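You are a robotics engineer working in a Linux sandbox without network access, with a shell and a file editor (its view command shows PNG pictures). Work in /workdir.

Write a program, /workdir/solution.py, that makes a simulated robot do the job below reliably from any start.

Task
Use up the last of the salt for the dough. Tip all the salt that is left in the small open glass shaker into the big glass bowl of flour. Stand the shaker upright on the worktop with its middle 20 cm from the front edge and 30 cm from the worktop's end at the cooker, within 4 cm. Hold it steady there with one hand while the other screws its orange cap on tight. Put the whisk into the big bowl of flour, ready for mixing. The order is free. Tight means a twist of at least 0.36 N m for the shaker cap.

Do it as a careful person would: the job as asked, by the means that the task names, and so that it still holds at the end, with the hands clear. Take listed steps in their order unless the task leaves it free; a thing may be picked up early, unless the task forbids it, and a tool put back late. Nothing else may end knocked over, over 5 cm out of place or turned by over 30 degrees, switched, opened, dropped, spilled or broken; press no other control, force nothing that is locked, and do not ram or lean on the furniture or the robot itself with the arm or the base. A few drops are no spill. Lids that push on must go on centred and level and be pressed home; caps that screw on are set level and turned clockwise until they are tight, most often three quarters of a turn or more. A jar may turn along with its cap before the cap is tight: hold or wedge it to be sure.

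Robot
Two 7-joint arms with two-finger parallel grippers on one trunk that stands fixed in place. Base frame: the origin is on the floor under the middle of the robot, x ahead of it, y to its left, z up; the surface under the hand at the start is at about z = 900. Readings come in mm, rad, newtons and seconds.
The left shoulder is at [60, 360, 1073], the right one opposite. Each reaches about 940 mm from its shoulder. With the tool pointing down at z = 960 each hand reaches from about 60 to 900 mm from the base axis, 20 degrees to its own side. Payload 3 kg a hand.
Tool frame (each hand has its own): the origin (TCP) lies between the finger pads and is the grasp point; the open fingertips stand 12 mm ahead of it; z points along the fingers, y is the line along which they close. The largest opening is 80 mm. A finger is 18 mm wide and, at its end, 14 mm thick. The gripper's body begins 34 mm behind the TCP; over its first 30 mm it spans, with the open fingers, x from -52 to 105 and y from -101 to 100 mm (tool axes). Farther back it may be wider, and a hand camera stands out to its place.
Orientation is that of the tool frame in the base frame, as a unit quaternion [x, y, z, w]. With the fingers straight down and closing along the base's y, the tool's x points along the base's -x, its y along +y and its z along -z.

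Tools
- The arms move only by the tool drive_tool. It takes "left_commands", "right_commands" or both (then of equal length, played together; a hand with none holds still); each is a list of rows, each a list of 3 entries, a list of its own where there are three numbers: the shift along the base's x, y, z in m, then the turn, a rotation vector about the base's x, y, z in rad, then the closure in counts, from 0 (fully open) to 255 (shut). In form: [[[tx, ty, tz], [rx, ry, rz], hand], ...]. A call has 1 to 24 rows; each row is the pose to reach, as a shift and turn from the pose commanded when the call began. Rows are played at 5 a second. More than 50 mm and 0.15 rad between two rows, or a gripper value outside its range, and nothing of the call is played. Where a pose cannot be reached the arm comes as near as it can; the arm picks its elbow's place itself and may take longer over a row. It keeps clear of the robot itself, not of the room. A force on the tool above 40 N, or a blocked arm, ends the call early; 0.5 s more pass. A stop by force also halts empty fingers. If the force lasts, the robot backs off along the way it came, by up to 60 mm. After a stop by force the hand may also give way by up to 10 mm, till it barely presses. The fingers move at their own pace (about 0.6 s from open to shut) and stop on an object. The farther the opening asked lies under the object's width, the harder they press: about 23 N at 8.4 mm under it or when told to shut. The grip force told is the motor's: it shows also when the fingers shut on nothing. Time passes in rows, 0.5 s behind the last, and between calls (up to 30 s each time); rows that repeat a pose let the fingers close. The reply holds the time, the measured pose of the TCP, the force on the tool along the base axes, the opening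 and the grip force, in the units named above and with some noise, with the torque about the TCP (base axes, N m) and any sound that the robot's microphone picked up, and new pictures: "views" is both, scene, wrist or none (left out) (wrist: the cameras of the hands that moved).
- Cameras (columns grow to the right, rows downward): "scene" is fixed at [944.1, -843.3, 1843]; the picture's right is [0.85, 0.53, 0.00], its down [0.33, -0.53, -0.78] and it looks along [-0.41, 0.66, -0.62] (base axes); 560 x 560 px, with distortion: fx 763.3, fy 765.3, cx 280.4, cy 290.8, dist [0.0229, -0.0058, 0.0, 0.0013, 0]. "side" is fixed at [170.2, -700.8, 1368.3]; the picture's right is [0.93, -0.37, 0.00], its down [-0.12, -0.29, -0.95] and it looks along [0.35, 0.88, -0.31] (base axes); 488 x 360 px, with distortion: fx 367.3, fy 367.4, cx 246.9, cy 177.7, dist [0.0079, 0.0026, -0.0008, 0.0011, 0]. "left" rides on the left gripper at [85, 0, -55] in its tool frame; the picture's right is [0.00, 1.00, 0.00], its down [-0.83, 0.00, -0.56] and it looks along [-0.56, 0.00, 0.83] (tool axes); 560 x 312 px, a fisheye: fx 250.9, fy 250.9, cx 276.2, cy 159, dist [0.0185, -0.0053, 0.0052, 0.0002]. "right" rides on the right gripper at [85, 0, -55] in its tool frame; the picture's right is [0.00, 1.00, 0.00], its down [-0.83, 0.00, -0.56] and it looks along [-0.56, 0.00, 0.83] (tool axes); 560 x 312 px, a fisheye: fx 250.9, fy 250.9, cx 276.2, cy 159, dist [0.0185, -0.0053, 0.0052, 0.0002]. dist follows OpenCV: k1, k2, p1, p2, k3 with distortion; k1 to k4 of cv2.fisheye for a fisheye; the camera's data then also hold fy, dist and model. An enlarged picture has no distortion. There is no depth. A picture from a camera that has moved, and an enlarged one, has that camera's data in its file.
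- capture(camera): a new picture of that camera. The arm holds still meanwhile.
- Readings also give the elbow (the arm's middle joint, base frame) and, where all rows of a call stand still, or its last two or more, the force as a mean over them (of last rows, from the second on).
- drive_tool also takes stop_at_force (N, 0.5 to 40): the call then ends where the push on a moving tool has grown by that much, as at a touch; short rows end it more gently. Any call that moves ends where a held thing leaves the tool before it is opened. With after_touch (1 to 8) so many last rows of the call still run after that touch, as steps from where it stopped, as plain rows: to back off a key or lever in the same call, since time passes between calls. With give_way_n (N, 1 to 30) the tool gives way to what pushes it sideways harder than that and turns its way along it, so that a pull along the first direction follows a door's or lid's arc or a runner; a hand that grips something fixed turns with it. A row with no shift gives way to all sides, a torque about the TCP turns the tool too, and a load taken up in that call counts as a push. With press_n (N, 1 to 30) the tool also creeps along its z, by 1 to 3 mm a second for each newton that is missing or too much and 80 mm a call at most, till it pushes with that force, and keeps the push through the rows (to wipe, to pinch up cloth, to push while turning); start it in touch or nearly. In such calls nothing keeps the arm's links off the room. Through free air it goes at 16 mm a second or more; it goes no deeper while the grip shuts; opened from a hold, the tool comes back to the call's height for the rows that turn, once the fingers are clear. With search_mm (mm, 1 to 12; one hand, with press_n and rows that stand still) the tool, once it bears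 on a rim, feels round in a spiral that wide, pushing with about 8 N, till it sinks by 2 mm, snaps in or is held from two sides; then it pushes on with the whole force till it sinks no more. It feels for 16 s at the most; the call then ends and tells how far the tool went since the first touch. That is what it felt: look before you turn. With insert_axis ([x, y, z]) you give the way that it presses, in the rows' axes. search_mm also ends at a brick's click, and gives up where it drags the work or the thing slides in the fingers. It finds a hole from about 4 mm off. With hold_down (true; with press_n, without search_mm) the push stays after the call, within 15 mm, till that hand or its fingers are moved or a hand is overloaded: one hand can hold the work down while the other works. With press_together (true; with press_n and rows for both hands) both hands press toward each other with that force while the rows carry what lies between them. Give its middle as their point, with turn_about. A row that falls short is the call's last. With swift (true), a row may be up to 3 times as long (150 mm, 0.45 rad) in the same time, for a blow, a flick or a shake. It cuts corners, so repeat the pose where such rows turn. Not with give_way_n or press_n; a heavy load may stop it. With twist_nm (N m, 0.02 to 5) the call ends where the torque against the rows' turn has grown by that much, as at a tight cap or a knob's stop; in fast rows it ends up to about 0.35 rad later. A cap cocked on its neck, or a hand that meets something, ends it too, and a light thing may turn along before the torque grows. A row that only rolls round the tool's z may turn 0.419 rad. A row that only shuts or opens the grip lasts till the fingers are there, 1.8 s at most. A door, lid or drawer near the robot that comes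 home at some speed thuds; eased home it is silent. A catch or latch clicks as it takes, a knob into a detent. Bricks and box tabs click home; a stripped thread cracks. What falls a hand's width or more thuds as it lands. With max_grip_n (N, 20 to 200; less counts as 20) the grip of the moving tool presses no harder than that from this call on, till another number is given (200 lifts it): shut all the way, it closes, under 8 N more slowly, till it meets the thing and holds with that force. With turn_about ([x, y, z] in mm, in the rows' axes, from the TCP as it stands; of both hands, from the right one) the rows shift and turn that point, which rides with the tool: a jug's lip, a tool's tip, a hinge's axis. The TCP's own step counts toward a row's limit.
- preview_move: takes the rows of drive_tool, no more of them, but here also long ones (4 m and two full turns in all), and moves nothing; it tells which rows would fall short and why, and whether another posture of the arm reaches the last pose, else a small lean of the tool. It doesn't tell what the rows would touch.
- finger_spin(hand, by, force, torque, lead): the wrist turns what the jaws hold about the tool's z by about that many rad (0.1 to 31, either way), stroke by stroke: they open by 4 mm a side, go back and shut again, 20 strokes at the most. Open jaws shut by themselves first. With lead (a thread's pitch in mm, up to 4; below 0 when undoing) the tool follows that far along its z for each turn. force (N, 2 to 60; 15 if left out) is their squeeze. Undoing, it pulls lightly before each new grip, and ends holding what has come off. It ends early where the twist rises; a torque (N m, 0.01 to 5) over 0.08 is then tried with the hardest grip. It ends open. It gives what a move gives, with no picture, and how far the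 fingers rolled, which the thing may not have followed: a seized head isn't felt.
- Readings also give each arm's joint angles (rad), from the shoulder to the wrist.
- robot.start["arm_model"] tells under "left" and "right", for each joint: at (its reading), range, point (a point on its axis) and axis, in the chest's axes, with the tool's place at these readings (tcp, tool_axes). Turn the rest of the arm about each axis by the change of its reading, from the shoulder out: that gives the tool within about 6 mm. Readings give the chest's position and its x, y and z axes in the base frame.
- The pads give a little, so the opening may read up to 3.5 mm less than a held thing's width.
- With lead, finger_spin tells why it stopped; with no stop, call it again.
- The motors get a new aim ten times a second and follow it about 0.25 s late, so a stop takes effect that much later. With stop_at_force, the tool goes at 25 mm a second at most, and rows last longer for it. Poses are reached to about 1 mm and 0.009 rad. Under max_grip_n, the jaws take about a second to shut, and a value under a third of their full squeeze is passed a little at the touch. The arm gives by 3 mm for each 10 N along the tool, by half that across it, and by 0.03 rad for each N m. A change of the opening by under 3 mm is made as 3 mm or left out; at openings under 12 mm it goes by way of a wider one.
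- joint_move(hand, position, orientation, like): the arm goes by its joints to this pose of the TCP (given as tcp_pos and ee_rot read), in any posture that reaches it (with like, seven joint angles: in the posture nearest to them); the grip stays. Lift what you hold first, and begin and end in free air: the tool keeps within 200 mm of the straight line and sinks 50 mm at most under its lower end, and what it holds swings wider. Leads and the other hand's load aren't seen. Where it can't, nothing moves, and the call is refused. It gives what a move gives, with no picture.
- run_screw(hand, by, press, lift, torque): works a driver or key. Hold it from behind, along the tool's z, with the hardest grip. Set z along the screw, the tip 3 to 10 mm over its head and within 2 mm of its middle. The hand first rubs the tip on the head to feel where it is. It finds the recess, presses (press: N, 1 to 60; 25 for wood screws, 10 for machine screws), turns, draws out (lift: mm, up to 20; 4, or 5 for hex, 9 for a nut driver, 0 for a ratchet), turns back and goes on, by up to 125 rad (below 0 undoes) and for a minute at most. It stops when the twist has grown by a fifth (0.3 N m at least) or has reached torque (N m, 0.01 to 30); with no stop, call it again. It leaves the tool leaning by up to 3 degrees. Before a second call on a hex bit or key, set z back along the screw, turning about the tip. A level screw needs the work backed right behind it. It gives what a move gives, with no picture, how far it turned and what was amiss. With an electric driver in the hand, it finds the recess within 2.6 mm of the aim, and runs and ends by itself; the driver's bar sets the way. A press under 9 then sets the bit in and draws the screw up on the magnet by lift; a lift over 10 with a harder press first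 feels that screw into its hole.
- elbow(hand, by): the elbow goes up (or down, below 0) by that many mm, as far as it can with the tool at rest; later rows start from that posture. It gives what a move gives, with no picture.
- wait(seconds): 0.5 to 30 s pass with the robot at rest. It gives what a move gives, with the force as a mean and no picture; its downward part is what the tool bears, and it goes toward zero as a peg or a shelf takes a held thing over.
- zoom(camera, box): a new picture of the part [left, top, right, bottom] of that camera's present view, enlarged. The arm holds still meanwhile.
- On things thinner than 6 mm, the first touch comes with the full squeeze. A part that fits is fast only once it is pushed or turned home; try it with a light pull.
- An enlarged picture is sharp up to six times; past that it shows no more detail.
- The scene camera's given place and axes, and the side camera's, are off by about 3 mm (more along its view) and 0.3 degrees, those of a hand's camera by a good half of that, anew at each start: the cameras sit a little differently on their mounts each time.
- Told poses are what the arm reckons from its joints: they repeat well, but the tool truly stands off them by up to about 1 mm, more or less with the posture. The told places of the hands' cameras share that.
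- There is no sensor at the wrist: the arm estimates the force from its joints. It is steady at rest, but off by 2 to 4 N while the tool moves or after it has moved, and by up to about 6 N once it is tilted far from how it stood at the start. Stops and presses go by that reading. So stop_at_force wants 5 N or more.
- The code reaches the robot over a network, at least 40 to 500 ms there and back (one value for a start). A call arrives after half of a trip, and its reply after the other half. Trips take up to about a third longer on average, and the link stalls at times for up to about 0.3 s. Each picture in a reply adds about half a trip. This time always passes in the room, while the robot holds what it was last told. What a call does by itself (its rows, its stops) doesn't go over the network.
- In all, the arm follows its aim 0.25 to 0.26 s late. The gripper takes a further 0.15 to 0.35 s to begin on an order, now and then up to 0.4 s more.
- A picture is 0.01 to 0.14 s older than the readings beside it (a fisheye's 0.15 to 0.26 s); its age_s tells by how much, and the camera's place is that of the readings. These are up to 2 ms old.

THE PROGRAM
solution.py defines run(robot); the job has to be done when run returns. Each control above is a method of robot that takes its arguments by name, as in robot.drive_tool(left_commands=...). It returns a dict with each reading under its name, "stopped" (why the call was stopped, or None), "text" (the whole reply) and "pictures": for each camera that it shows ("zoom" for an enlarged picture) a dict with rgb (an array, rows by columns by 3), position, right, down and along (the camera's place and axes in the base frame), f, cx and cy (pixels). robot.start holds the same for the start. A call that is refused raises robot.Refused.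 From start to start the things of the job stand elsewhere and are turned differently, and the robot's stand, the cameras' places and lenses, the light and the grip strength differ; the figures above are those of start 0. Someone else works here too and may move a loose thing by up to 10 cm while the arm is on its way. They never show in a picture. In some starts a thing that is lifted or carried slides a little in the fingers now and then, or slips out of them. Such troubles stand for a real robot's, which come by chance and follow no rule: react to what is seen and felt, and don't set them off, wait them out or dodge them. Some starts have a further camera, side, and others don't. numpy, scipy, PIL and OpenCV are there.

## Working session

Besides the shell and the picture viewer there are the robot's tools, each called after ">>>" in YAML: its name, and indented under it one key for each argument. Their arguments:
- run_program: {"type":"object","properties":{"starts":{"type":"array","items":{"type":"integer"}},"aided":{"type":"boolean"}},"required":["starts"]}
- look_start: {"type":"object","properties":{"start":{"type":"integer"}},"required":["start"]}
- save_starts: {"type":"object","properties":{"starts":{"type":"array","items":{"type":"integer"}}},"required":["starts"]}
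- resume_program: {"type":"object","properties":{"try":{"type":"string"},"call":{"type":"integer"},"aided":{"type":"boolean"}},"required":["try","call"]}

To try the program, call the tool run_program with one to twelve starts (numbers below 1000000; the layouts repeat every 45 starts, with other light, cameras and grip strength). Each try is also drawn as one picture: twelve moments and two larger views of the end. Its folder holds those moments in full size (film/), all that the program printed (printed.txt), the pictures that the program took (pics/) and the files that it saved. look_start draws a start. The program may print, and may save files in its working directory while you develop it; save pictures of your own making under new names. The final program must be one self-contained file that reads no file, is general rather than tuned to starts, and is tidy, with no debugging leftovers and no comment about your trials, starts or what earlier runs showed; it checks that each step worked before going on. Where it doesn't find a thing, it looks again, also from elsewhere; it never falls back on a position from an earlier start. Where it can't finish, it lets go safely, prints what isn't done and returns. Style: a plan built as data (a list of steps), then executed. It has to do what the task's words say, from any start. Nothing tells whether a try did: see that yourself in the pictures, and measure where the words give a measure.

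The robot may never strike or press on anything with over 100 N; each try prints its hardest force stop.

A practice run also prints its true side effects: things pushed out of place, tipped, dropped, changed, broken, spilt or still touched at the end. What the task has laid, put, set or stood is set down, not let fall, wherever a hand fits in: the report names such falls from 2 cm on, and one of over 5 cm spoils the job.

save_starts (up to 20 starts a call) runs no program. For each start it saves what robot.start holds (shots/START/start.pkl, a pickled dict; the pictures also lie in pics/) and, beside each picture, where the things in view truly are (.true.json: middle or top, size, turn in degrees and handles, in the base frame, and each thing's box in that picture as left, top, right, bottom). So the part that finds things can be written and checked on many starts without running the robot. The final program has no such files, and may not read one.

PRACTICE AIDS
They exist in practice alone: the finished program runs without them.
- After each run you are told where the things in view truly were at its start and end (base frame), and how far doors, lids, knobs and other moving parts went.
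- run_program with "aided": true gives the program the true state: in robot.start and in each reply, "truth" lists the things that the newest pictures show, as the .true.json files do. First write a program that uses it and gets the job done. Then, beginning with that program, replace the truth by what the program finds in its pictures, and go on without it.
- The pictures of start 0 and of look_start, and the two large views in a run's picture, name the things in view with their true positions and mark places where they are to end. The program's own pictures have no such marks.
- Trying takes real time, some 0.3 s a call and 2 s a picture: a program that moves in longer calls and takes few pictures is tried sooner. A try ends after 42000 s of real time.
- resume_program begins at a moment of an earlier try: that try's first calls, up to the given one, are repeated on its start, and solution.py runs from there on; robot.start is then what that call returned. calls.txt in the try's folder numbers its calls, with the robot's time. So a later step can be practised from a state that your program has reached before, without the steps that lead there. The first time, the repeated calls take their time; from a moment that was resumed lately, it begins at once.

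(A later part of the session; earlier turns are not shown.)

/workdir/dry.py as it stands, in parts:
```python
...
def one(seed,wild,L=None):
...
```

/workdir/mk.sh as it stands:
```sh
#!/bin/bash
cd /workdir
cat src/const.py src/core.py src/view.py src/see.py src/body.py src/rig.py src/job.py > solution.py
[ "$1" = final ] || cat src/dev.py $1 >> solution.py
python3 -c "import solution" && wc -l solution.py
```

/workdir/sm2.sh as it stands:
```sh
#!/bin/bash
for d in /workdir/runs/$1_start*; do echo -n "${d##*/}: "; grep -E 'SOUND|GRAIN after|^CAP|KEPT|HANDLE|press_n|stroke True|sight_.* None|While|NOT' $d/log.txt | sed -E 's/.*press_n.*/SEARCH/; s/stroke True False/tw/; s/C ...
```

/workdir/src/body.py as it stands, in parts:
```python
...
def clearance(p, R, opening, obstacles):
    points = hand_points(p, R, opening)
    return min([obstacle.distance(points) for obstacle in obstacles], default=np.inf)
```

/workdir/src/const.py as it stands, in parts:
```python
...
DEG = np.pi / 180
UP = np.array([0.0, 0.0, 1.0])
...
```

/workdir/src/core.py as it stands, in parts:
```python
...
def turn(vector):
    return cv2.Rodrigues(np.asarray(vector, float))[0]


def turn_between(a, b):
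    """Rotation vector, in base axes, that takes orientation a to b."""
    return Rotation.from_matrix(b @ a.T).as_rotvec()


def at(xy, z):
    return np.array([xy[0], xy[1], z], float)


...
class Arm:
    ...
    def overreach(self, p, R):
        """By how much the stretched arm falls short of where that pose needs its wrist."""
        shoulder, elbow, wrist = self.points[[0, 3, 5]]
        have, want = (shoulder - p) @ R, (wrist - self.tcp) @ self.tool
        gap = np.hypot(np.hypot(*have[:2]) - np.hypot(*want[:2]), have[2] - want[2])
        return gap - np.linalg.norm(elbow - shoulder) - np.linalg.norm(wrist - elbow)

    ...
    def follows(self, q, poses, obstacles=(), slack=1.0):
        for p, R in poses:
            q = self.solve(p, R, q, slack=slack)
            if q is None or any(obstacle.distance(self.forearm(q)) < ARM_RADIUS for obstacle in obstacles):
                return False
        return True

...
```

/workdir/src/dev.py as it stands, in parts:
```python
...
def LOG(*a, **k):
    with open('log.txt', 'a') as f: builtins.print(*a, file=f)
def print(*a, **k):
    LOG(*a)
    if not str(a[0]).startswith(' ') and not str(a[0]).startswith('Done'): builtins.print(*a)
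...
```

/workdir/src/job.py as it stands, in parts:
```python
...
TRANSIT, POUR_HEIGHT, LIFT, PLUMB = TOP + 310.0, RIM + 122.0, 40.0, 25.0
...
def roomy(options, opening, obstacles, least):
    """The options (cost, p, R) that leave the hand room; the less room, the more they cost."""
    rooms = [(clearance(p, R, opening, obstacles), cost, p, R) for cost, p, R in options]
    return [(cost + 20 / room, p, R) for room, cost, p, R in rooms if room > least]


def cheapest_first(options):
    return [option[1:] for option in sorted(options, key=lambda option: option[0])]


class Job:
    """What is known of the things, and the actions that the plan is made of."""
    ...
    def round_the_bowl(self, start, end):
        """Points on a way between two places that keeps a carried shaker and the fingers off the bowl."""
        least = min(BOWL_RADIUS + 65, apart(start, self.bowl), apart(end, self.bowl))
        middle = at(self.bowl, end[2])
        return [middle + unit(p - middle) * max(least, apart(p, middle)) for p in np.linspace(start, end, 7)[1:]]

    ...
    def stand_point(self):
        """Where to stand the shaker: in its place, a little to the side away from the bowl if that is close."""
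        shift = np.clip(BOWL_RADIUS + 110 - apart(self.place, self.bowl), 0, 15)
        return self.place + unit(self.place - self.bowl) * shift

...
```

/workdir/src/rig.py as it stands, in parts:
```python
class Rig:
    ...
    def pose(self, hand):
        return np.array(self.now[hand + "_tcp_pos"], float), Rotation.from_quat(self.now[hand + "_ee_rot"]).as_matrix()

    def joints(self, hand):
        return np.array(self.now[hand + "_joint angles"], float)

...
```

```bash
cd /workdir && cat > t_dbg2.py <<'E'
from dry import *
def ang(R): return f"{np.degrees(np.arctan2(R[0,1],-R[1,1])):.0f}/{np.degrees(np.arctan2(-R[2,2],R[2,0])):.0f}"
w=Job.way_to_place; done=[0]
def w2(self,hand):
    try: return w(self,hand)
    except Trouble:
        if done[0]: raise
        done[0]=1
        arm, q, obstacles = self.rig.arms[hand], self.rig.joints(hand), self.obstacles("shaker")
        p, R = self.rig.pose(hand); print(hand,p,ang(R),q)
        options = [(10 * k + abs(swing), stop, turn(UP * swing) @ R) for k, stop in enumerate(self.round_the_bowl(p, at(self.stand_point(), p[2]))[::-1]) for swing in np.arange(-165, 166, 15) * DEG]
        n=0
        for stop, swung in cheapest_first(roomy(options, 70, obstacles, 3)):
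            points, swing = self.round_the_bowl(p, stop), turn_between(R, swung)
            way = [(point + UP * LIFT, turn(swing * k / len(points)) @ R) for k, point in enumerate(points, 1)]
            if arm.follows(q, [(stop + UP * 60, swung), (stop, swung)], obstacles):
                n+=1
                if n<9: print('  ',stop,ang(swung),round(min(clearance(*pose, 45, obstacles) for pose in way)),arm.follows(q, way, obstacles, slack=15),arm.follows(q, way, slack=15),round(max(arm.overreach(*x) for x in way)))
        raise
Job.way_to_place=w2
for s in map(int,sys.argv[1:]): done[0]=0; one(s,False)
E
python3 t_dbg2.py 2133 2255 2256 2015 | cut -c1-170
```

```text
left [869.51  28.26 976.42] -30/55 [ 0.35  0.94  0.05  1.09  0.09  0.51 -3.36]
   [ 650.56 -164.99  976.42] 45/55 3 True True -6
   [ 650.56 -164.99  976.42] 30/55 1 True True -38
   [ 650.56 -164.99  976.42] -60/55 0 True True -52
   [ 650.56 -164.99  976.42] -75/55 0 True True -51
   [ 650.56 -164.99  976.42] -90/55 0 True True -50
   [ 650.56 -164.99  976.42] 15/55 0 True True -53
   [ 650.56 -164.99  976.42] 0/55 0 True True -53
   [ 687.05 -132.78  976.42] 45/55 1 True True -6
2133 ['FAIL bring_shaker: the left hand cannot bring the shaker to its place', 'FAIL bring_shaker: the left hand cannot bring the shaker to its place'] | c [450, -450] b 
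right [834.07  23.81 976.42] -7/55 [ 0.54  0.95 -0.07  1.02 -0.46  0.72 -2.21]
   [ 601.66 -214.91  976.42] 68/55 3 True True -89
   [ 601.66 -214.91  976.42] 53/55 1 True True -87
   [ 649.23 -198.21  976.42] 68/55 3 True True -81
2255 ['FAIL bring_shaker: the right hand cannot bring the shaker to its place', 'hop'] | c [400, -500] b [578, -14] s [834, 24] cap [480, -200] w [534, 508] -89
left [907.71  39.12 974.89] -60/35 [ 0.39  1.19 -0.26  0.7   1.25  0.8   1.75]
2256 ['FAIL bring_shaker: the left hand cannot bring the shaker to its place', "short 11 ('left', array([ 551., -213., 1144.]), 'bring_shaker')"] | c [400, -450] b [581, 
left [914.43  79.86 974.89] -60/35 [0.19 1.13 0.12 0.78 0.91 0.73 1.75]
2015 ['FAIL bring_shaker: the left hand cannot bring the shaker to its place', 'FAIL bring_shaker: the left hand cannot bring the shaker to its place'] | c [450, -450] b 
```

```bash
cd /workdir && sed -i 's/least = min(BOWL_RADIUS + 65, apart/least = min(BOWL_RADIUS + 100, apart/' src/job.py && (timeout 570 python3 dry.py 2000 2170 > /tmp/d1.txt 2>&1 & timeout 570 python3 dry.py 2170 2340 > /tmp/d2.txt 2>&1; wait); cat /tmp/d1.txt /tmp/d2.txt | wc -l; cat /tmp/d1.txt /tmp/d2.txt | grep -v "^[0-9]* ok" | grep -vE "^[0-9]+ \['slant shaker'\]|screw_cap" | sed 's/FAIL bring_shaker: /F:/g; s/ cap \[.*\] w/ w/' | cut -c1-200
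```

```text
340
2008 ["short 15 ('left', array([ 595., -141., 1131.]), 'bring_shaker')"] | c [400, -400] b [575, 82] s [824, 121] w [503, 443] 138
2015 ['F:the left hand cannot bring the shaker to its place', 'F:the left hand cannot bring the shaker to its place'] | c [450, -450] b [640, 70] s [914, 80] w [477, 262] 51
2098 ["short 41 ('left', array([ 564., -219., 1144.]), 'bring_shaker')"] | c [400, -450] b [493, 46] s [918, 54] w [572, 549] -72
2113 ['F:no hand can get at the shaker', 'F:no hand can get at the shaker'] | c [450, -450] b [640, 70] s [823, 7] w [673, 522] -115
2133 ["short 28 ('left', array([ 618., -197., 1131.]), 'bring_shaker')"] | c [450, -450] b [640, 70] s [870, 28] w [521, 448] -24
2164 ['slant shaker', 'F:the right hand did not reach its pose', 'slant shaker', 'F:the right hand did not reach its pose', "ARM (-2, 'right', 'let_go')", "short 262 ('right', array([ 600., -150., 101
2253 ['slant cap'] | c [450, -500] b [557, -20] s [938, -205] w [570, 527] -41
2256 ['F:the left hand cannot bring the shaker to its place', "short 11 ('left', array([ 551., -213., 1144.]), 'bring_shaker')"] | c [400, -450] b [581, 77] s [908, 39] w [593, 615] -82
2276 ['slant shaker', 'F:the left hand cannot bring the shaker to its place', 'slant shaker', 'F:the left hand cannot bring the shaker to its place', "short 18 ('left', array([ 824.,   85., 1144.]), '
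2320 ['F:no hand can get at the shaker', 'F:no hand can get at the shaker'] | c [400, -500] b [587, 48] s [920, 1] w [609, 286] 102
2325 ["ARM (-1, 'right', 'bring_shaker')"] | c [400, -400] b [491, 197] s [828, 129] w [555, 457] 32
2328 ['F:no hand can get at the shaker', 'F:no hand can get at the shaker'] | c [450, -400] b [640, 120] s [940, 82] w [687, 333] 145
```

```bash
cd /workdir && ./mk.sh && awk 'length>120' src/{const,core,view,see,body,rig,job}.py
```

```text
1494 solution.py
```

>>> run_program:
  starts: [82,146,117,77,81]
  aided: true

```text
start 82: the program ran to its end; ended at 312 s after 160 calls; force stops 0; side effects: none; picture: runs/033_start82/film.png
truly, at the start (base frame, mm): salt shaker middle [909.0, -15.0, 949.0], turned -68.0 degrees; glass mixing bowl middle [590.0, 70.0, 959.0], turned -90.0 degrees; worktop front top [525.0, 300.0, 900.0], turned -90.0 degrees; whisk middle [506.0, 480.0, 922.0], turned -30.0 degrees
truly, at the end (base frame, mm): salt shaker middle [604.0, -161.0, 949.0], turned -69.0 degrees; glass mixing bowl middle [590.0, 70.0, 959.0], turned -90.0 degrees; worktop front top [525.0, 300.0, 900.0], turned -90.0 degrees; whisk middle [597.0, 91.0, 991.0], turned -110.0 degrees
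truly, parts that move: top baking unit drawer slides from 0 (shut) to 475 (open) mm: 0 at the start, 0 to 0 on the way, 0 at the end; second baking unit drawer slides from 0 (shut) to 475 (open) mm: 0 at the start, 0 to 0 on the way, 0 at the end; cooker front left knob turns from 180 (shut) to 0 (open) degrees: 180 at the start, 180 to 180 on the way, 180 at the end; right baking cupboard door turns from 0 (shut) to 108 (open) degrees: 0 at the start, 0 to 0 on the way, 0 at the end; kitchen scale tare button slides from 0 (shut) to 2 (open) mm: -0 at the start, -0 to -0 on the way, -0 at the end

start 146: the program ran to its end; ended at 299 s after 159 calls; force stops 0; side effects: none; picture: runs/033_start146/film.png
truly, at the start (base frame, mm): salt shaker middle [711.0, -17.0, 949.0], turned -81.0 degrees; glass mixing bowl middle [540.0, 70.0, 959.0], turned -90.0 degrees; worktop front top [475.0, 300.0, 900.0], turned -90.0 degrees; whisk middle [490.0, 485.0, 922.0], turned 13.0 degrees; shaker cap middle [430.0, -150.0, 911.0], turned -90.0 degrees
truly, at the end (base frame, mm): salt shaker middle [549.0, -168.0, 949.0], turned -95.0 degrees; glass mixing bowl middle [540.0, 70.0, 959.0], turned -90.0 degrees; worktop front top [475.0, 300.0, 900.0], turned -90.0 degrees; whisk middle [542.0, 93.0, 991.0], turned -107.0 degrees; shaker cap middle [549.0, -168.0, 991.0], turned -179.0 degrees
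truly, parts that move: kitchen scale tare button slides from 0 (shut) to 2 (open) mm: -0 at the start, -0 to -0 on the way, -0 at the end; top baking unit drawer slides from 0 (shut) to 475 (open) mm: 0 at the start, 0 to 0 on the way, 0 at the end; cooker front left knob turns from 180 (shut) to 0 (open) degrees: 180 at the start, 180 to 180 on the way, 180 at the end; right baking cupboard door turns from 0 (shut) to 108 (open) degrees: 0 at the start, 0 to 0 on the way, 0 at the end

start 117: the program ran to its end; ended at 318 s after 155 calls; force stops 0; side effects: none; picture: runs/033_start117/film.png
truly, at the start (base frame, mm): salt shaker middle [770.0, -19.0, 949.0], turned 15.0 degrees; glass mixing bowl middle [590.0, 70.0, 959.0], turned -90.0 degrees; worktop front top [525.0, 300.0, 900.0], turned -90.0 degrees; whisk middle [511.0, 498.0, 922.0], turned -132.0 degrees; shaker cap middle [480.0, -150.0, 911.0], turned -90.0 degrees
truly, at the end (base frame, mm): salt shaker middle [603.0, -162.0, 949.0], turned 54.0 degrees; glass mixing bowl middle [590.0, 70.0, 959.0], turned -90.0 degrees; worktop front top [525.0, 300.0, 900.0], turned -90.0 degrees; whisk middle [597.0, 91.0, 991.0], turned -113.0 degrees
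truly, parts that move: top baking unit drawer slides from 0 (shut) to 475 (open) mm: 0 at the start, 0 to 0 on the way, 0 at the end; second baking unit drawer slides from 0 (shut) to 475 (open) mm: 0 at the start, 0 to 0 on the way, 0 at the end; cooker front left knob turns from 180 (shut) to 0 (open) degrees: 180 at the start, 180 to 180 on the way, 180 at the end; kitchen scale tare button slides from 0 (shut) to 2 (open) mm: -0 at the start, -0 to -0 on the way, -0 at the end

start 77: the program ran to its end; ended at 276 s after 151 calls; force stops 0; side effects: none; picture: runs/033_start77/film.png
truly, at the start (base frame, mm): salt shaker middle [825.0, -86.0, 949.0], turned 150.0 degrees; glass mixing bowl middle [640.0, 20.0, 959.0], turned -90.0 degrees; worktop front top [575.0, 250.0, 900.0], turned -90.0 degrees; whisk middle [561.0, 320.0, 922.0], turned -164.0 degrees; shaker cap middle [530.0, -200.0, 911.0], turned -90.0 degrees
truly, at the end (base frame, mm): salt shaker middle [651.0, -214.0, 949.0], turned -155.0 degrees; glass mixing bowl middle [640.0, 20.0, 959.0], turned -90.0 degrees; worktop front top [575.0, 250.0, 900.0], turned -90.0 degrees; whisk middle [648.0, 41.0, 991.0], turned -114.0 degrees; kitchen scale tare button middle [752.0, 95.0, 919.0], slid to -0.0 (shut 0.0, open 2.0)
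truly, parts that move: kitchen scale tare button slides from 0 (shut) to 2 (open) mm: -0 at the start, -0 to -0 on the way, -0 at the end; top baking unit drawer slides from 0 (shut) to 475 (open) mm: 0 at the start, 0 to 0 on the way, 0 at the end; second baking unit drawer slides from 0 (shut) to 475 (open) mm: 0 at the start, 0 to 0 on the way, 0 at the end; cooker front left knob turns from 180 (shut) to 0 (open) degrees: 180 at the start, 180 to 180 on the way, 180 at the end; right baking cupboard door turns from 0 (shut) to 108 (open) degrees: 0 at the start, 0 to 0 on the way, 0 at the end

start 81: the program ran to its end; ended at 297 s after 156 calls; force stops 0; side effects: none; picture: runs/033_start81/film.png
truly, at the start (base frame, mm): salt shaker middle [763.0, -162.0, 949.0], turned -18.0 degrees; glass mixing bowl middle [540.0, 70.0, 959.0], turned -90.0 degrees; worktop front top [475.0, 300.0, 900.0], turned -90.0 degrees; whisk middle [471.0, 404.0, 922.0], turned 135.0 degrees; shaker cap middle [430.0, -150.0, 911.0], turned -90.0 degrees
truly, at the end (base frame, mm): salt shaker middle [552.0, -166.0, 949.0], turned -46.0 degrees; glass mixing bowl middle [540.0, 70.0, 959.0], turned -90.0 degrees; worktop front top [475.0, 300.0, 900.0], turned -90.0 degrees; whisk middle [517.0, 80.0, 992.0], turned -24.0 degrees; shaker cap middle [552.0, -166.0, 991.0], turned -178.0 degrees
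truly, parts that move: kitchen scale tare button slides from 0 (shut) to 2 (open) mm: -0 at the start, -0 to -0 on the way, -0 at the end; top baking unit drawer slides from 0 (shut) to 475 (open) mm: 0 at the start, 0 to 0 on the way, 0 at the end; second baking unit drawer slides from 0 (shut) to 475 (open) mm: 0 at the start, 0 to 0 on the way, 0 at the end; cooker front left knob turns from 180 (shut) to 0 (open) degrees: 180 at the start, 180 to 180 on the way, 180 at the end; right baking cupboard door turns from 0 (shut) to 108 (open) degrees: 0 at the start, 0 to 0 on the way, 0 at the end
```

```bash
cd /workdir && ./sm2.sh 033; for s in 82 146 117 77; do sed -n '/choose shaker/,/== lift_shaker/p' runs/033_start$s/log.txt | sed -n 1,20p | grep -vE "capture|zoom|sight_bowl" | cut -c1-150; echo; done
```

```text
033_start117: gr 1.00;dz 0.0 tilt 1.5;tw 0.69;KEPT 0.89;HANDLE 0.93;
033_start146: gr 1.00;dz 0.2 tilt 1.3;tw 0.48;tw 0.75;KEPT 1.0;HANDLE 0.93;
033_start77: gr 1.19;dz 0.4 tilt 1.7;tw 0.77;KEPT 0.97;HANDLE 0.88;
033_start81: gr 0.79;dz 0.3 tilt 1.6;tw 0.66;KEPT 1.0;HANDLE 0.97;
033_start82: gr 1.14;dz 0.8 tilt 3.8;tw 0.47;tw 0.51;KEPT 1.0;HANDLE 0.94;
    -> choose shaker right [910.1 -15.6 976.4] [30. 45.] [ 0.3  0.3  0.1  1.6  0.2  0.5 -3.5] room 65
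  [12] t17.0 joint_move right n0 [787.7, -86.2, 1209.6] F[-3.0, 3.1, 0.8] w79.9 
  [13] t18.2 drive_tool right n3 [787.7, -86.3, 1209.7] F[-2.9, 3.2, 0.6] w79.9 
  [14] t20.6 drive_tool right n7 [910.1, -15.6, 1106.3] F[-1.8, 4.7, 0.8] w79.9 
    -> sight_shaker Sighting(point=array([909.2, -14.3, 998. ]), azimuth=0.0)
  [16] t22.4 drive_tool right n4 [909.3, -14.2, 1032.1] F[-2.4, 4.2, -0.2] w79.9 
    -> sight_shaker Sighting(point=array([909.2, -13.9, 998. ]), azimuth=0.0)
  [18] t24.3 drive_tool right n3 [909.3, -13.9, 1031.8] F[-3.3, 3.1, 1.4] w70.0 
  [19] t27.6 drive_tool right n13 [909.2, -14.5, 976.7] F[-0.5, 3.2, -0.5] w70.0 stop_at_force=7
  [20] t29.3 drive_tool right n3 [909.2, -14.4, 976.7] F[-0.7, 2.9, -0.8] w42.7 
        TRUE salt shaker ([909.0, -14.0, 949.0], 0, -68.0)
  [22] t31.1 drive_tool right n4 [909.2, -14.0, 1016.1] F[-1.2, 3.2, -2.1] w42.7 
  [23] t35.6 drive_tool right n19 [603.4, -163.1, 1017.2] F[-1.1, 1.9, -0.4] w42.7 
  [24] t38.0 drive_tool right n9 [603.8, -162.7, 985.6] F[-2.4, 1.8, -2.7] w42.5 stop_at_force=5 STOP stopped in row 9 (right hand): the force on the 
  [25] t39.0 drive_tool right n2 [604.1, -162.7, 981.5] F[-3.3, 3.9, -0.3] w42.5 stop_at_force=5
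  [26] t40.9 drive_tool right n9 [604.4, -162.6, 976.6] F[-1.6, 4.8, 1.4] w42.5 stop_at_force=5 STOP stopped in row 6 (right hand): the force on the t

    -> choose shaker right [708.6 -19.2 976.4] [105.  45.] [0.  0.6 0.1 0.9 0.7 1.7 1.5] room 15
  [12] t13.2 joint_move right n0 [745.2, -155.7, 1209.7] F[-0.5, 0.3, 0.2] w80.1 
  [13] t14.5 drive_tool right n3 [745.2, -155.8, 1209.7] F[-1.6, 0.1, 0.3] w80.1 
  [14] t16.5 drive_tool right n7 [708.6, -18.9, 1106.6] F[-1.7, -0.4, 1.3] w80.1 
    -> sight_shaker Sighting(point=array([710.6, -16.8, 998. ]), azimuth=0.0)
  [16] t18.3 drive_tool right n4 [710.8, -16.6, 1031.2] F[-0.6, -1.8, 1.1] w80.1 
    -> sight_shaker Sighting(point=array([710.5, -16.6, 998. ]), azimuth=0.0)
  [18] t20.4 drive_tool right n3 [710.8, -16.7, 1031.3] F[-0.5, -1.9, 1.1] w70.0 
  [19] t23.4 drive_tool right n12 [710.2, -16.6, 976.0] F[-1.4, -0.6, 1.8] w70.0 stop_at_force=7
  [20] t25.8 drive_tool right n3 [710.2, -16.7, 976.2] F[-1.4, -0.6, 1.8] w42.9 
        TRUE salt shaker ([710.0, -17.0, 949.0], 0, -81.0)
  [22] t27.7 drive_tool right n4 [710.3, -16.4, 1016.1] F[-1.3, -1.6, -0.5] w42.9 
  [23] t31.0 drive_tool right n13 [549.6, -168.8, 1016.6] F[-0.3, 1.1, 1.1] w42.9 
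  [24] t33.4 drive_tool right n9 [549.0, -168.0, 980.3] F[0.3, -1.2, 2.2] w42.9 stop_at_force=5
  [25] t35.4 drive_tool right n8 [551.3, -167.7, 976.2] F[-0.2, -1.8, 2.1] w42.9 stop_at_force=5 STOP stopped in row 6 (right hand): the force on the 
  [26] t37.1 drive_tool right n3 [550.3, -167.1, 976.2] F[-0.5, -1.8, 2.0] w70.0 

    -> choose shaker right [771.5 -17.7 972.7] [ 0. 80.] [ 0.5  0.8  0.   0.6 -0.1  1.6 -2.7] room 14
  [12] t17.1 joint_move right n0 [736.5, -17.5, 1209.9] F[-0.2, -1.5, 0.7] w80.0 
  [13] t18.5 drive_tool right n3 [736.4, -17.7, 1209.8] F[-0.2, -1.7, 0.7] w80.0 
  [14] t20.3 drive_tool right n5 [771.6, -17.5, 1102.9] F[0.6, -1.5, 0.3] w80.0 
    -> sight_shaker Sighting(point=array([771.4, -18.9, 998. ]), azimuth=0.0)
  [16] t22.2 drive_tool right n4 [771.4, -18.9, 1028.1] F[1.1, -1.1, -0.6] w80.0 
    -> sight_shaker Sighting(point=array([771.4, -18.8, 998. ]), azimuth=0.0)
  [18] t24.2 drive_tool right n3 [771.3, -18.9, 1028.1] F[0.9, -1.1, -0.6] w69.8 
  [19] t27.6 drive_tool right n13 [771.9, -19.2, 972.5] F[0.7, -1.4, 0.1] w69.8 stop_at_force=7
  [20] t29.3 drive_tool right n3 [771.9, -19.2, 972.4] F[0.7, -1.7, 0.0] w41.7 
  [22] t31.4 drive_tool right n4 [771.7, -19.4, 1012.1] F[1.3, -1.2, -1.4] w41.7 
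  [23] t34.8 drive_tool right n13 [601.8, -163.7, 1012.4] F[0.5, -1.3, -1.3] w41.7 
  [24] t37.3 drive_tool right n9 [602.5, -164.5, 976.6] F[1.5, -0.2, -2.0] w41.7 stop_at_force=5
  [25] t39.3 drive_tool right n8 [602.3, -163.6, 971.9] F[1.0, -0.9, 0.0] w41.7 stop_at_force=5 STOP stopped in row 6 (right hand): the force on the t
  [26] t41.2 drive_tool right n3 [602.3, -163.6, 971.9] F[0.8, -0.7, 0.2] w69.8 
  [27] t45.6 drive_tool right n9 [577.6, -188.0, 1210.0] F[-0.2, -1.9, -0.8] w69.8 

    -> choose shaker right [822.2 -84.6 974.8] [-7.5 70. ] [ 0.4  0.5  0.   1.1 -0.2  1.2 -2.5] room 16
  [12] t14.3 joint_move right n0 [754.5, -76.5, 1210.4] F[1.7, 1.8, 0.2] w80.1 
  [13] t15.5 drive_tool right n3 [754.4, -75.8, 1210.3] F[0.8, 2.8, 1.7] w80.1 
  [14] t17.0 drive_tool right n5 [822.4, -84.6, 1104.0] F[1.6, 2.3, -2.1] w80.1 
    -> sight_shaker Sighting(point=array([827.8, -87.9, 998. ]), azimuth=0.0)
  [16] t18.6 drive_tool right n4 [827.5, -88.2, 1030.2] F[1.6, 2.6, 0.5] w80.1 
    -> sight_shaker Sighting(point=array([827.7, -87.6, 998. ]), azimuth=0.0)
  [18] t20.1 drive_tool right n3 [827.4, -88.1, 1030.2] F[1.9, 2.7, 0.5] w69.9 
  [19] t23.3 drive_tool right n13 [828.4, -87.5, 974.5] F[1.8, 2.5, -1.4] w69.9 stop_at_force=7
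  [20] t24.8 drive_tool right n3 [828.4, -87.6, 974.5] F[-0.6, 3.1, -1.8] w42.9 
        TRUE salt shaker ([825.0, -87.0, 949.0], 0, 150.0)
  [22] t26.4 drive_tool right n4 [828.3, -87.6, 1014.9] F[0.2, 1.9, -2.7] w42.9 
  [23] t29.7 drive_tool right n13 [646.4, -212.4, 1014.3] F[2.1, 3.2, -2.4] w42.9 
  [24] t32.0 drive_tool right n9 [647.3, -212.4, 978.4] F[1.4, 1.5, -0.8] w42.9 stop_at_force=5
  [25] t33.9 drive_tool right n8 [647.7, -212.3, 975.0] F[2.0, 0.9, -0.9] w42.9 stop_at_force=5 STOP stopped in row 6 (right hand): the force on the t
  [26] t35.4 drive_tool right n3 [647.8, -213.2, 975.1] F[2.0, 0.3, -0.5] w69.7 
```

View /workdir/runs/033_start82/film.png

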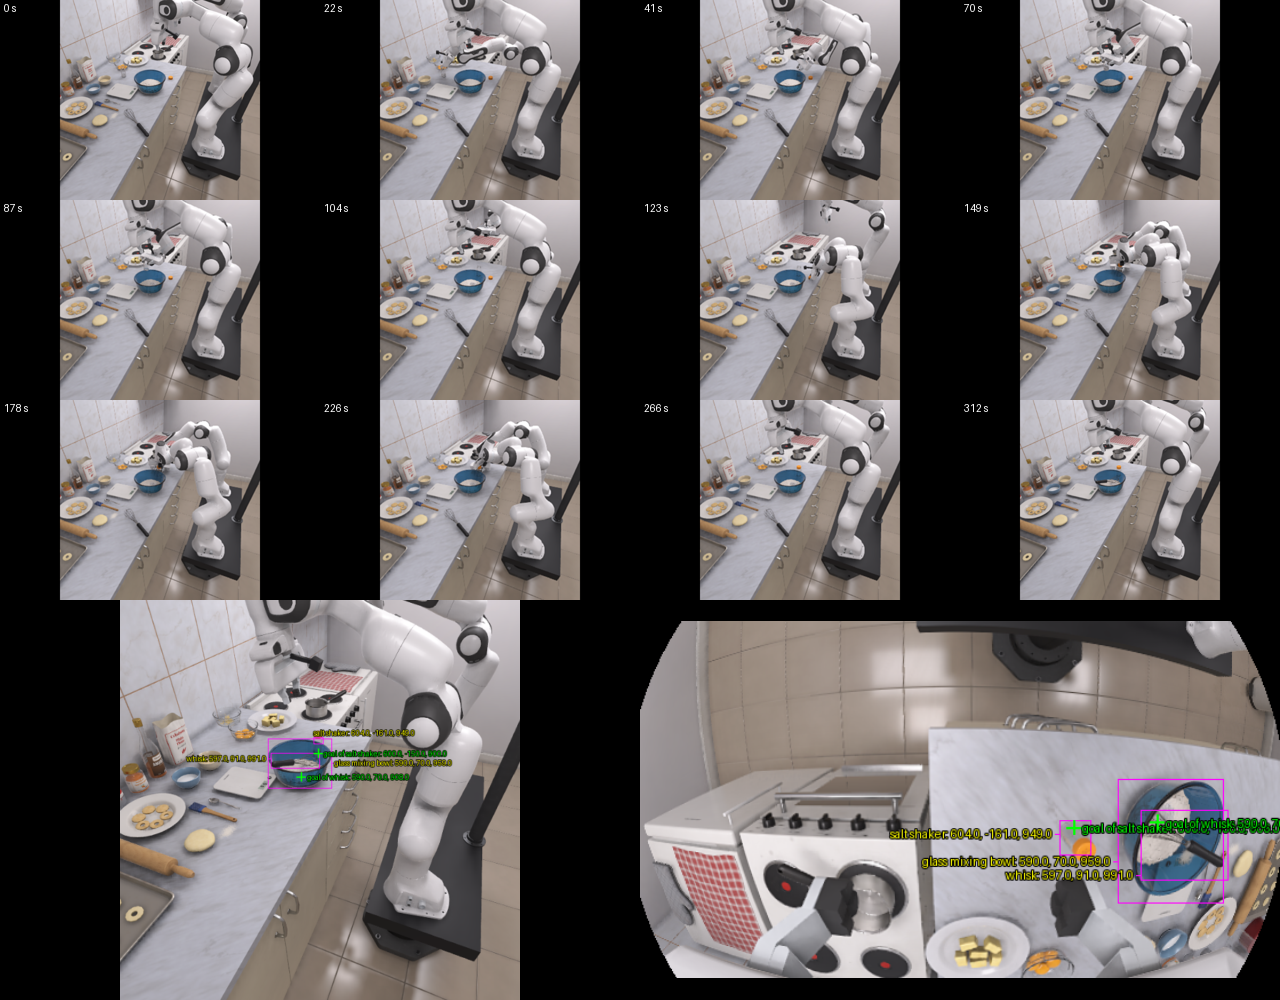

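```bash
cd /workdir && ./mk.sh final && awk 'length>120' solution.py; grep -c "LOG\|truth" solution.py; cp solution.py keep_034.py
```

```text
1417 solution.py
0
```

>>> run_program:
  starts: [38,39,40,41,42,43,44]
  aided: false

```text
start 38: the program ran to its end; ended at 278 s after 152 calls; force stops 0; side effects: none; picture: runs/034_start38/film.png
truly, at the start (base frame, mm): salt shaker middle [723.0, -111.0, 949.0], turned 172.0 degrees; glass mixing bowl middle [525.0, 82.0, 959.0], turned 89.0 degrees; worktop front top [525.0, 300.0, 900.0], turned -90.0 degrees; whisk middle [533.0, 375.0, 922.0], turned 90.0 degrees; kitchen scale tare button middle [702.0, 145.0, 919.0], slid to -0.0 (shut 0.0, open 2.0); shaker cap middle [480.0, -150.0, 911.0], turned -90.0 degrees; kitchen scale middle [785.0, 205.0, 909.0], turned -87.0 degrees
truly, at the end (base frame, mm): salt shaker middle [597.0, -148.0, 949.0], turned 175.0 degrees; glass mixing bowl middle [525.0, 82.0, 959.0], turned 89.0 degrees; worktop front top [525.0, 300.0, 900.0], turned -90.0 degrees; whisk middle [531.0, 103.0, 992.0], turned -110.0 degrees
truly, parts that move: kitchen scale tare button slides from 0 (shut) to 2 (open) mm: -0 at the start, -0 to -0 on the way, -0 at the end; top baking unit drawer slides from 0 (shut) to 475 (open) mm: 0 at the start, 0 to 0 on the way, 0 at the end; second baking unit drawer slides from 0 (shut) to 475 (open) mm: 0 at the start, 0 to 0 on the way, 0 at the end; cooker front left knob turns from 180 (shut) to 0 (open) degrees: 180 at the start, 180 to 180 on the way, 180 at the end; right baking cupboard door turns from 0 (shut) to 108 (open) degrees: 0 at the start, 0 to 0 on the way, 0 at the end
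Done: find the worktop's corner and the bowl.
Done: tip the salt into the bowl.
Done: stand the shaker in its place and screw its cap on.
Done: put the whisk into the bowl.

start 39: the program ran to its end; ended at 259 s after 184 calls; force stops 0; side effects: none; picture: runs/034_start39/film.png
truly, at the start (base frame, mm): salt shaker middle [904.0, -292.0, 949.0], turned 144.0 degrees; glass mixing bowl middle [750.0, -14.0, 959.0], turned -135.0 degrees; worktop front top [866.0, 194.0, 900.0], turned -135.0 degrees; whisk middle [862.0, 302.0, 922.0], turned -122.0 degrees; butter chunk middle [665.0, -547.0, 920.0]; butter chunk middle [712.0, -507.0, 921.0]
truly, at the end (base frame, mm): salt shaker middle [904.0, -292.0, 949.0], turned 144.0 degrees; glass mixing bowl middle [750.0, -14.0, 959.0], turned -135.0 degrees; worktop front top [866.0, 194.0, 900.0], turned -135.0 degrees; whisk middle [862.0, 302.0, 922.0], turned -122.0 degrees
While trying to find the worktop's corner and the bowl: the worktop's corner was not found.
While trying to find the worktop's corner and the bowl: the worktop's corner was not found.
While trying to find the worktop's corner and the bowl: the worktop's corner was not found.
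While trying to find the worktop's corner and the bowl: the worktop's corner was not found.
While trying to find the worktop's corner and the bowl: the worktop's corner was not found.
While trying to find the worktop's corner and the bowl: the worktop's corner was not found.
While trying to find the worktop's corner and the bowl: the worktop's corner was not found.
While trying to find the worktop's corner and the bowl: the worktop's corner was not found.
NOT done: find the worktop's corner and the bowl.
NOT done: tip the salt into the bowl.
NOT done: stand the shaker in its place and screw its cap on.
NOT done: put the whisk into the bowl.

start 40: the program ran to its end; ended at 312 s after 156 calls; force stops 0; side effects: none; picture: runs/034_start40/film.png
truly, at the start (base frame, mm): salt shaker middle [664.0, -154.0, 949.0], turned 72.0 degrees; glass mixing bowl middle [489.0, 80.0, 959.0], turned 4.0 degrees; worktop front top [525.0, 300.0, 900.0], turned -90.0 degrees; whisk middle [485.0, 473.0, 922.0], turned 85.0 degrees; shaker cap middle [480.0, -150.0, 911.0], turned -90.0 degrees
truly, at the end (base frame, mm): salt shaker middle [597.0, -150.0, 949.0], turned 74.0 degrees; glass mixing bowl middle [489.0, 80.0, 959.0], turned 4.0 degrees; worktop front top [525.0, 300.0, 900.0], turned -90.0 degrees; whisk middle [479.0, 100.0, 990.0], turned -75.0 degrees
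truly, parts that move: kitchen scale tare button slides from 0 (shut) to 2 (open) mm: -0 at the start, -0 to -0 on the way, -0 at the end; second baking unit drawer slides from 0 (shut) to 475 (open) mm: 0 at the start, 0 to 0 on the way, 0 at the end; cooker front left knob turns from 180 (shut) to 0 (open) degrees: 180 at the start, 180 to 180 on the way, 180 at the end; top baking unit drawer slides from 0 (shut) to 475 (open) mm: 0 at the start, 0 to 0 on the way, 0 at the end; right baking cupboard door turns from 0 (shut) to 108 (open) degrees: 0 at the start, 0 to 0 on the way, 0 at the end
Done: find the worktop's corner and the bowl.
Done: tip the salt into the bowl.
Done: stand the shaker in its place and screw its cap on.
Done: put the whisk into the bowl.

start 41: the program ran to its end; ended at 335 s after 160 calls; force stops 0; side effects: none; picture: runs/034_start41/film.png
truly, at the start (base frame, mm): salt shaker middle [828.0, 42.0, 949.0], turned 73.0 degrees; glass mixing bowl middle [590.0, 70.0, 959.0], turned -90.0 degrees; worktop front top [525.0, 300.0, 900.0], turned -90.0 degrees; whisk middle [525.0, 443.0, 922.0], turned 36.0 degrees; shaker cap middle [480.0, -150.0, 911.0], turned -90.0 degrees; kitchen scale tare button middle [702.0, 146.0, 919.0], slid to -0.0 (shut 0.0, open 2.0)
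truly, at the end (base frame, mm): salt shaker middle [599.0, -169.0, 949.0], turned 102.0 degrees; glass mixing bowl middle [590.0, 70.0, 959.0], turned -90.0 degrees; worktop front top [525.0, 300.0, 900.0], turned -90.0 degrees; whisk middle [602.0, 89.0, 991.0], turned -114.0 degrees
truly, parts that move: kitchen scale tare button slides from 0 (shut) to 2 (open) mm: -0 at the start, -0 to -0 on the way, -0 at the end; top baking unit drawer slides from 0 (shut) to 475 (open) mm: 0 at the start, 0 to 0 on the way, 0 at the end; second baking unit drawer slides from 0 (shut) to 475 (open) mm: 0 at the start, 0 to 0 on the way, 0 at the end; cooker front left knob turns from 180 (shut) to 0 (open) degrees: 180 at the start, 180 to 180 on the way, 180 at the end; cooker back left knob turns from 180 (shut) to 0 (open) degrees: 180 at the start, 180 to 180 on the way, 180 at the end; right baking cupboard door turns from 0 (shut) to 108 (open) degrees: 0 at the start, 0 to 0 on the way, 0 at the end
Done: find the worktop's corner and the bowl.
Done: tip the salt into the bowl.
Done: stand the shaker in its place and screw its cap on.
Done: put the whisk into the bowl.

start 42: the program ran to its end; ended at 309 s after 155 calls; force stops 0; side effects: none; picture: runs/034_start42/film.png
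truly, at the start (base frame, mm): salt shaker middle [854.0, -10.0, 949.0], turned -67.0 degrees; glass mixing bowl middle [540.0, 70.0, 959.0], turned -90.0 degrees; worktop front top [475.0, 300.0, 900.0], turned -90.0 degrees; whisk middle [469.0, 363.0, 922.0], turned -120.0 degrees; kitchen scale tare button middle [652.0, 145.0, 919.0], slid to -0.0 (shut 0.0, open 2.0); kitchen scale middle [735.0, 205.0, 909.0], turned -87.0 degrees; teaspoon middle [740.0, 350.0, 907.0], turned 2.0 degrees; pastry brush middle [750.0, 410.0, 906.0], turned -2.0 degrees; shaker cap middle [430.0, -150.0, 911.0], turned -90.0 degrees
truly, at the end (base frame, mm): salt shaker middle [551.0, -166.0, 949.0], turned -11.0 degrees; glass mixing bowl middle [540.0, 70.0, 959.0], turned -90.0 degrees; worktop front top [475.0, 300.0, 900.0], turned -90.0 degrees; whisk middle [549.0, 90.0, 992.0], turned -111.0 degrees; shaker cap middle [551.0, -166.0, 991.0], turned -172.0 degrees
truly, parts that move: kitchen scale tare button slides from 0 (shut) to 2 (open) mm: -0 at the start, -0 to -0 on the way, -0 at the end; top baking unit drawer slides from 0 (shut) to 475 (open) mm: 0 at the start, 0 to 0 on the way, 0 at the end; second baking unit drawer slides from 0 (shut) to 475 (open) mm: 0 at the start, 0 to 0 on the way, 0 at the end; cooker front left knob turns from 180 (shut) to 0 (open) degrees: 180 at the start, 180 to 180 on the way, 180 at the end; right baking cupboard door turns from 0 (shut) to 108 (open) degrees: 0 at the start, 0 to 0 on the way, 0 at the end
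Done: find the worktop's corner and the bowl.
Done: tip the salt into the bowl.
Done: stand the shaker in its place and screw its cap on.
Done: put the whisk into the bowl.

start 43: the program ran to its end; ended at 277 s after 155 calls; force stops 0; side effects: none; picture: runs/034_start43/film.png
truly, at the start (base frame, mm): salt shaker middle [604.0, -69.0, 949.0], turned 48.0 degrees; glass mixing bowl middle [540.0, 120.0, 959.0], turned -90.0 degrees; worktop front top [475.0, 350.0, 900.0], turned -90.0 degrees; whisk middle [464.0, 409.0, 922.0], turned 115.0 degrees; kitchen scale tare button middle [652.0, 195.0, 919.0], slid to -0.0 (shut 0.0, open 2.0); shaker cap middle [430.0, -100.0, 911.0], turned -90.0 degrees
truly, at the end (base frame, mm): salt shaker middle [548.0, -117.0, 949.0], turned 44.0 degrees; glass mixing bowl middle [540.0, 120.0, 959.0], turned -90.0 degrees; worktop front top [475.0, 350.0, 900.0], turned -90.0 degrees; whisk middle [548.0, 141.0, 991.0], turned -114.0 degrees
truly, parts that move: kitchen scale tare button slides from 0 (shut) to 2 (open) mm: -0 at the start, -0 to -0 on the way, -0 at the end; top baking unit drawer slides from 0 (shut) to 475 (open) mm: 0 at the start, 0 to 0 on the way, 0 at the end; second baking unit drawer slides from 0 (shut) to 475 (open) mm: 0 at the start, 0 to 0 on the way, 0 at the end; cooker front left knob turns from 180 (shut) to 0 (open) degrees: 180 at the start, 180 to 180 on the way, 180 at the end; right baking cupboard door turns from 0 (shut) to 108 (open) degrees: 0 at the start, 0 to 0 on the way, 0 at the end
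Done: find the worktop's corner and the bowl.
Done: tip the salt into the bowl.
Done: stand the shaker in its place and screw its cap on.
Done: put the whisk into the bowl.

start 44: the program ran to its end; ended at 332 s after 166 calls; force stops 0; side effects: none; picture: runs/034_start44/film.png
truly, at the start (base frame, mm): salt shaker middle [834.0, 13.0, 949.0], turned -109.0 degrees; glass mixing bowl middle [503.0, 157.0, 959.0], turned -172.0 degrees; worktop front top [525.0, 350.0, 900.0], turned -90.0 degrees; whisk middle [520.0, 503.0, 922.0], turned -66.0 degrees
truly, at the end (base frame, mm): salt shaker middle [604.0, -98.0, 949.0], turned -125.0 degrees; glass mixing bowl middle [503.0, 157.0, 959.0], turned -172.0 degrees; worktop front top [525.0, 350.0, 900.0], turned -90.0 degrees; whisk middle [512.0, 178.0, 991.0], turned -106.0 degrees
truly, parts that move: kitchen scale tare button slides from 0 (shut) to 2 (open) mm: -0 at the start, -0 to -0 on the way, -0 at the end; top baking unit drawer slides from 0 (shut) to 475 (open) mm: 0 at the start, 0 to 0 on the way, 0 at the end; second baking unit drawer slides from 0 (shut) to 475 (open) mm: 0 at the start, 0 to 0 on the way, 0 at the end; cooker front left knob turns from 180 (shut) to 0 (open) degrees: 180 at the start, 180 to 180 on the way, 180 at the end; right baking cupboard door turns from 0 (shut) to 108 (open) degrees: 0 at the start, 0 to 0 on the way, 0 at the end
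While trying to tip the salt into the bowl: joint_move was refused (it found no way there; nothing moved).
Done: find the worktop's corner and the bowl.
Done: tip the salt into the bowl.
Done: stand the shaker in its place and screw its cap on.
Done: put the whisk into the bowl.
```

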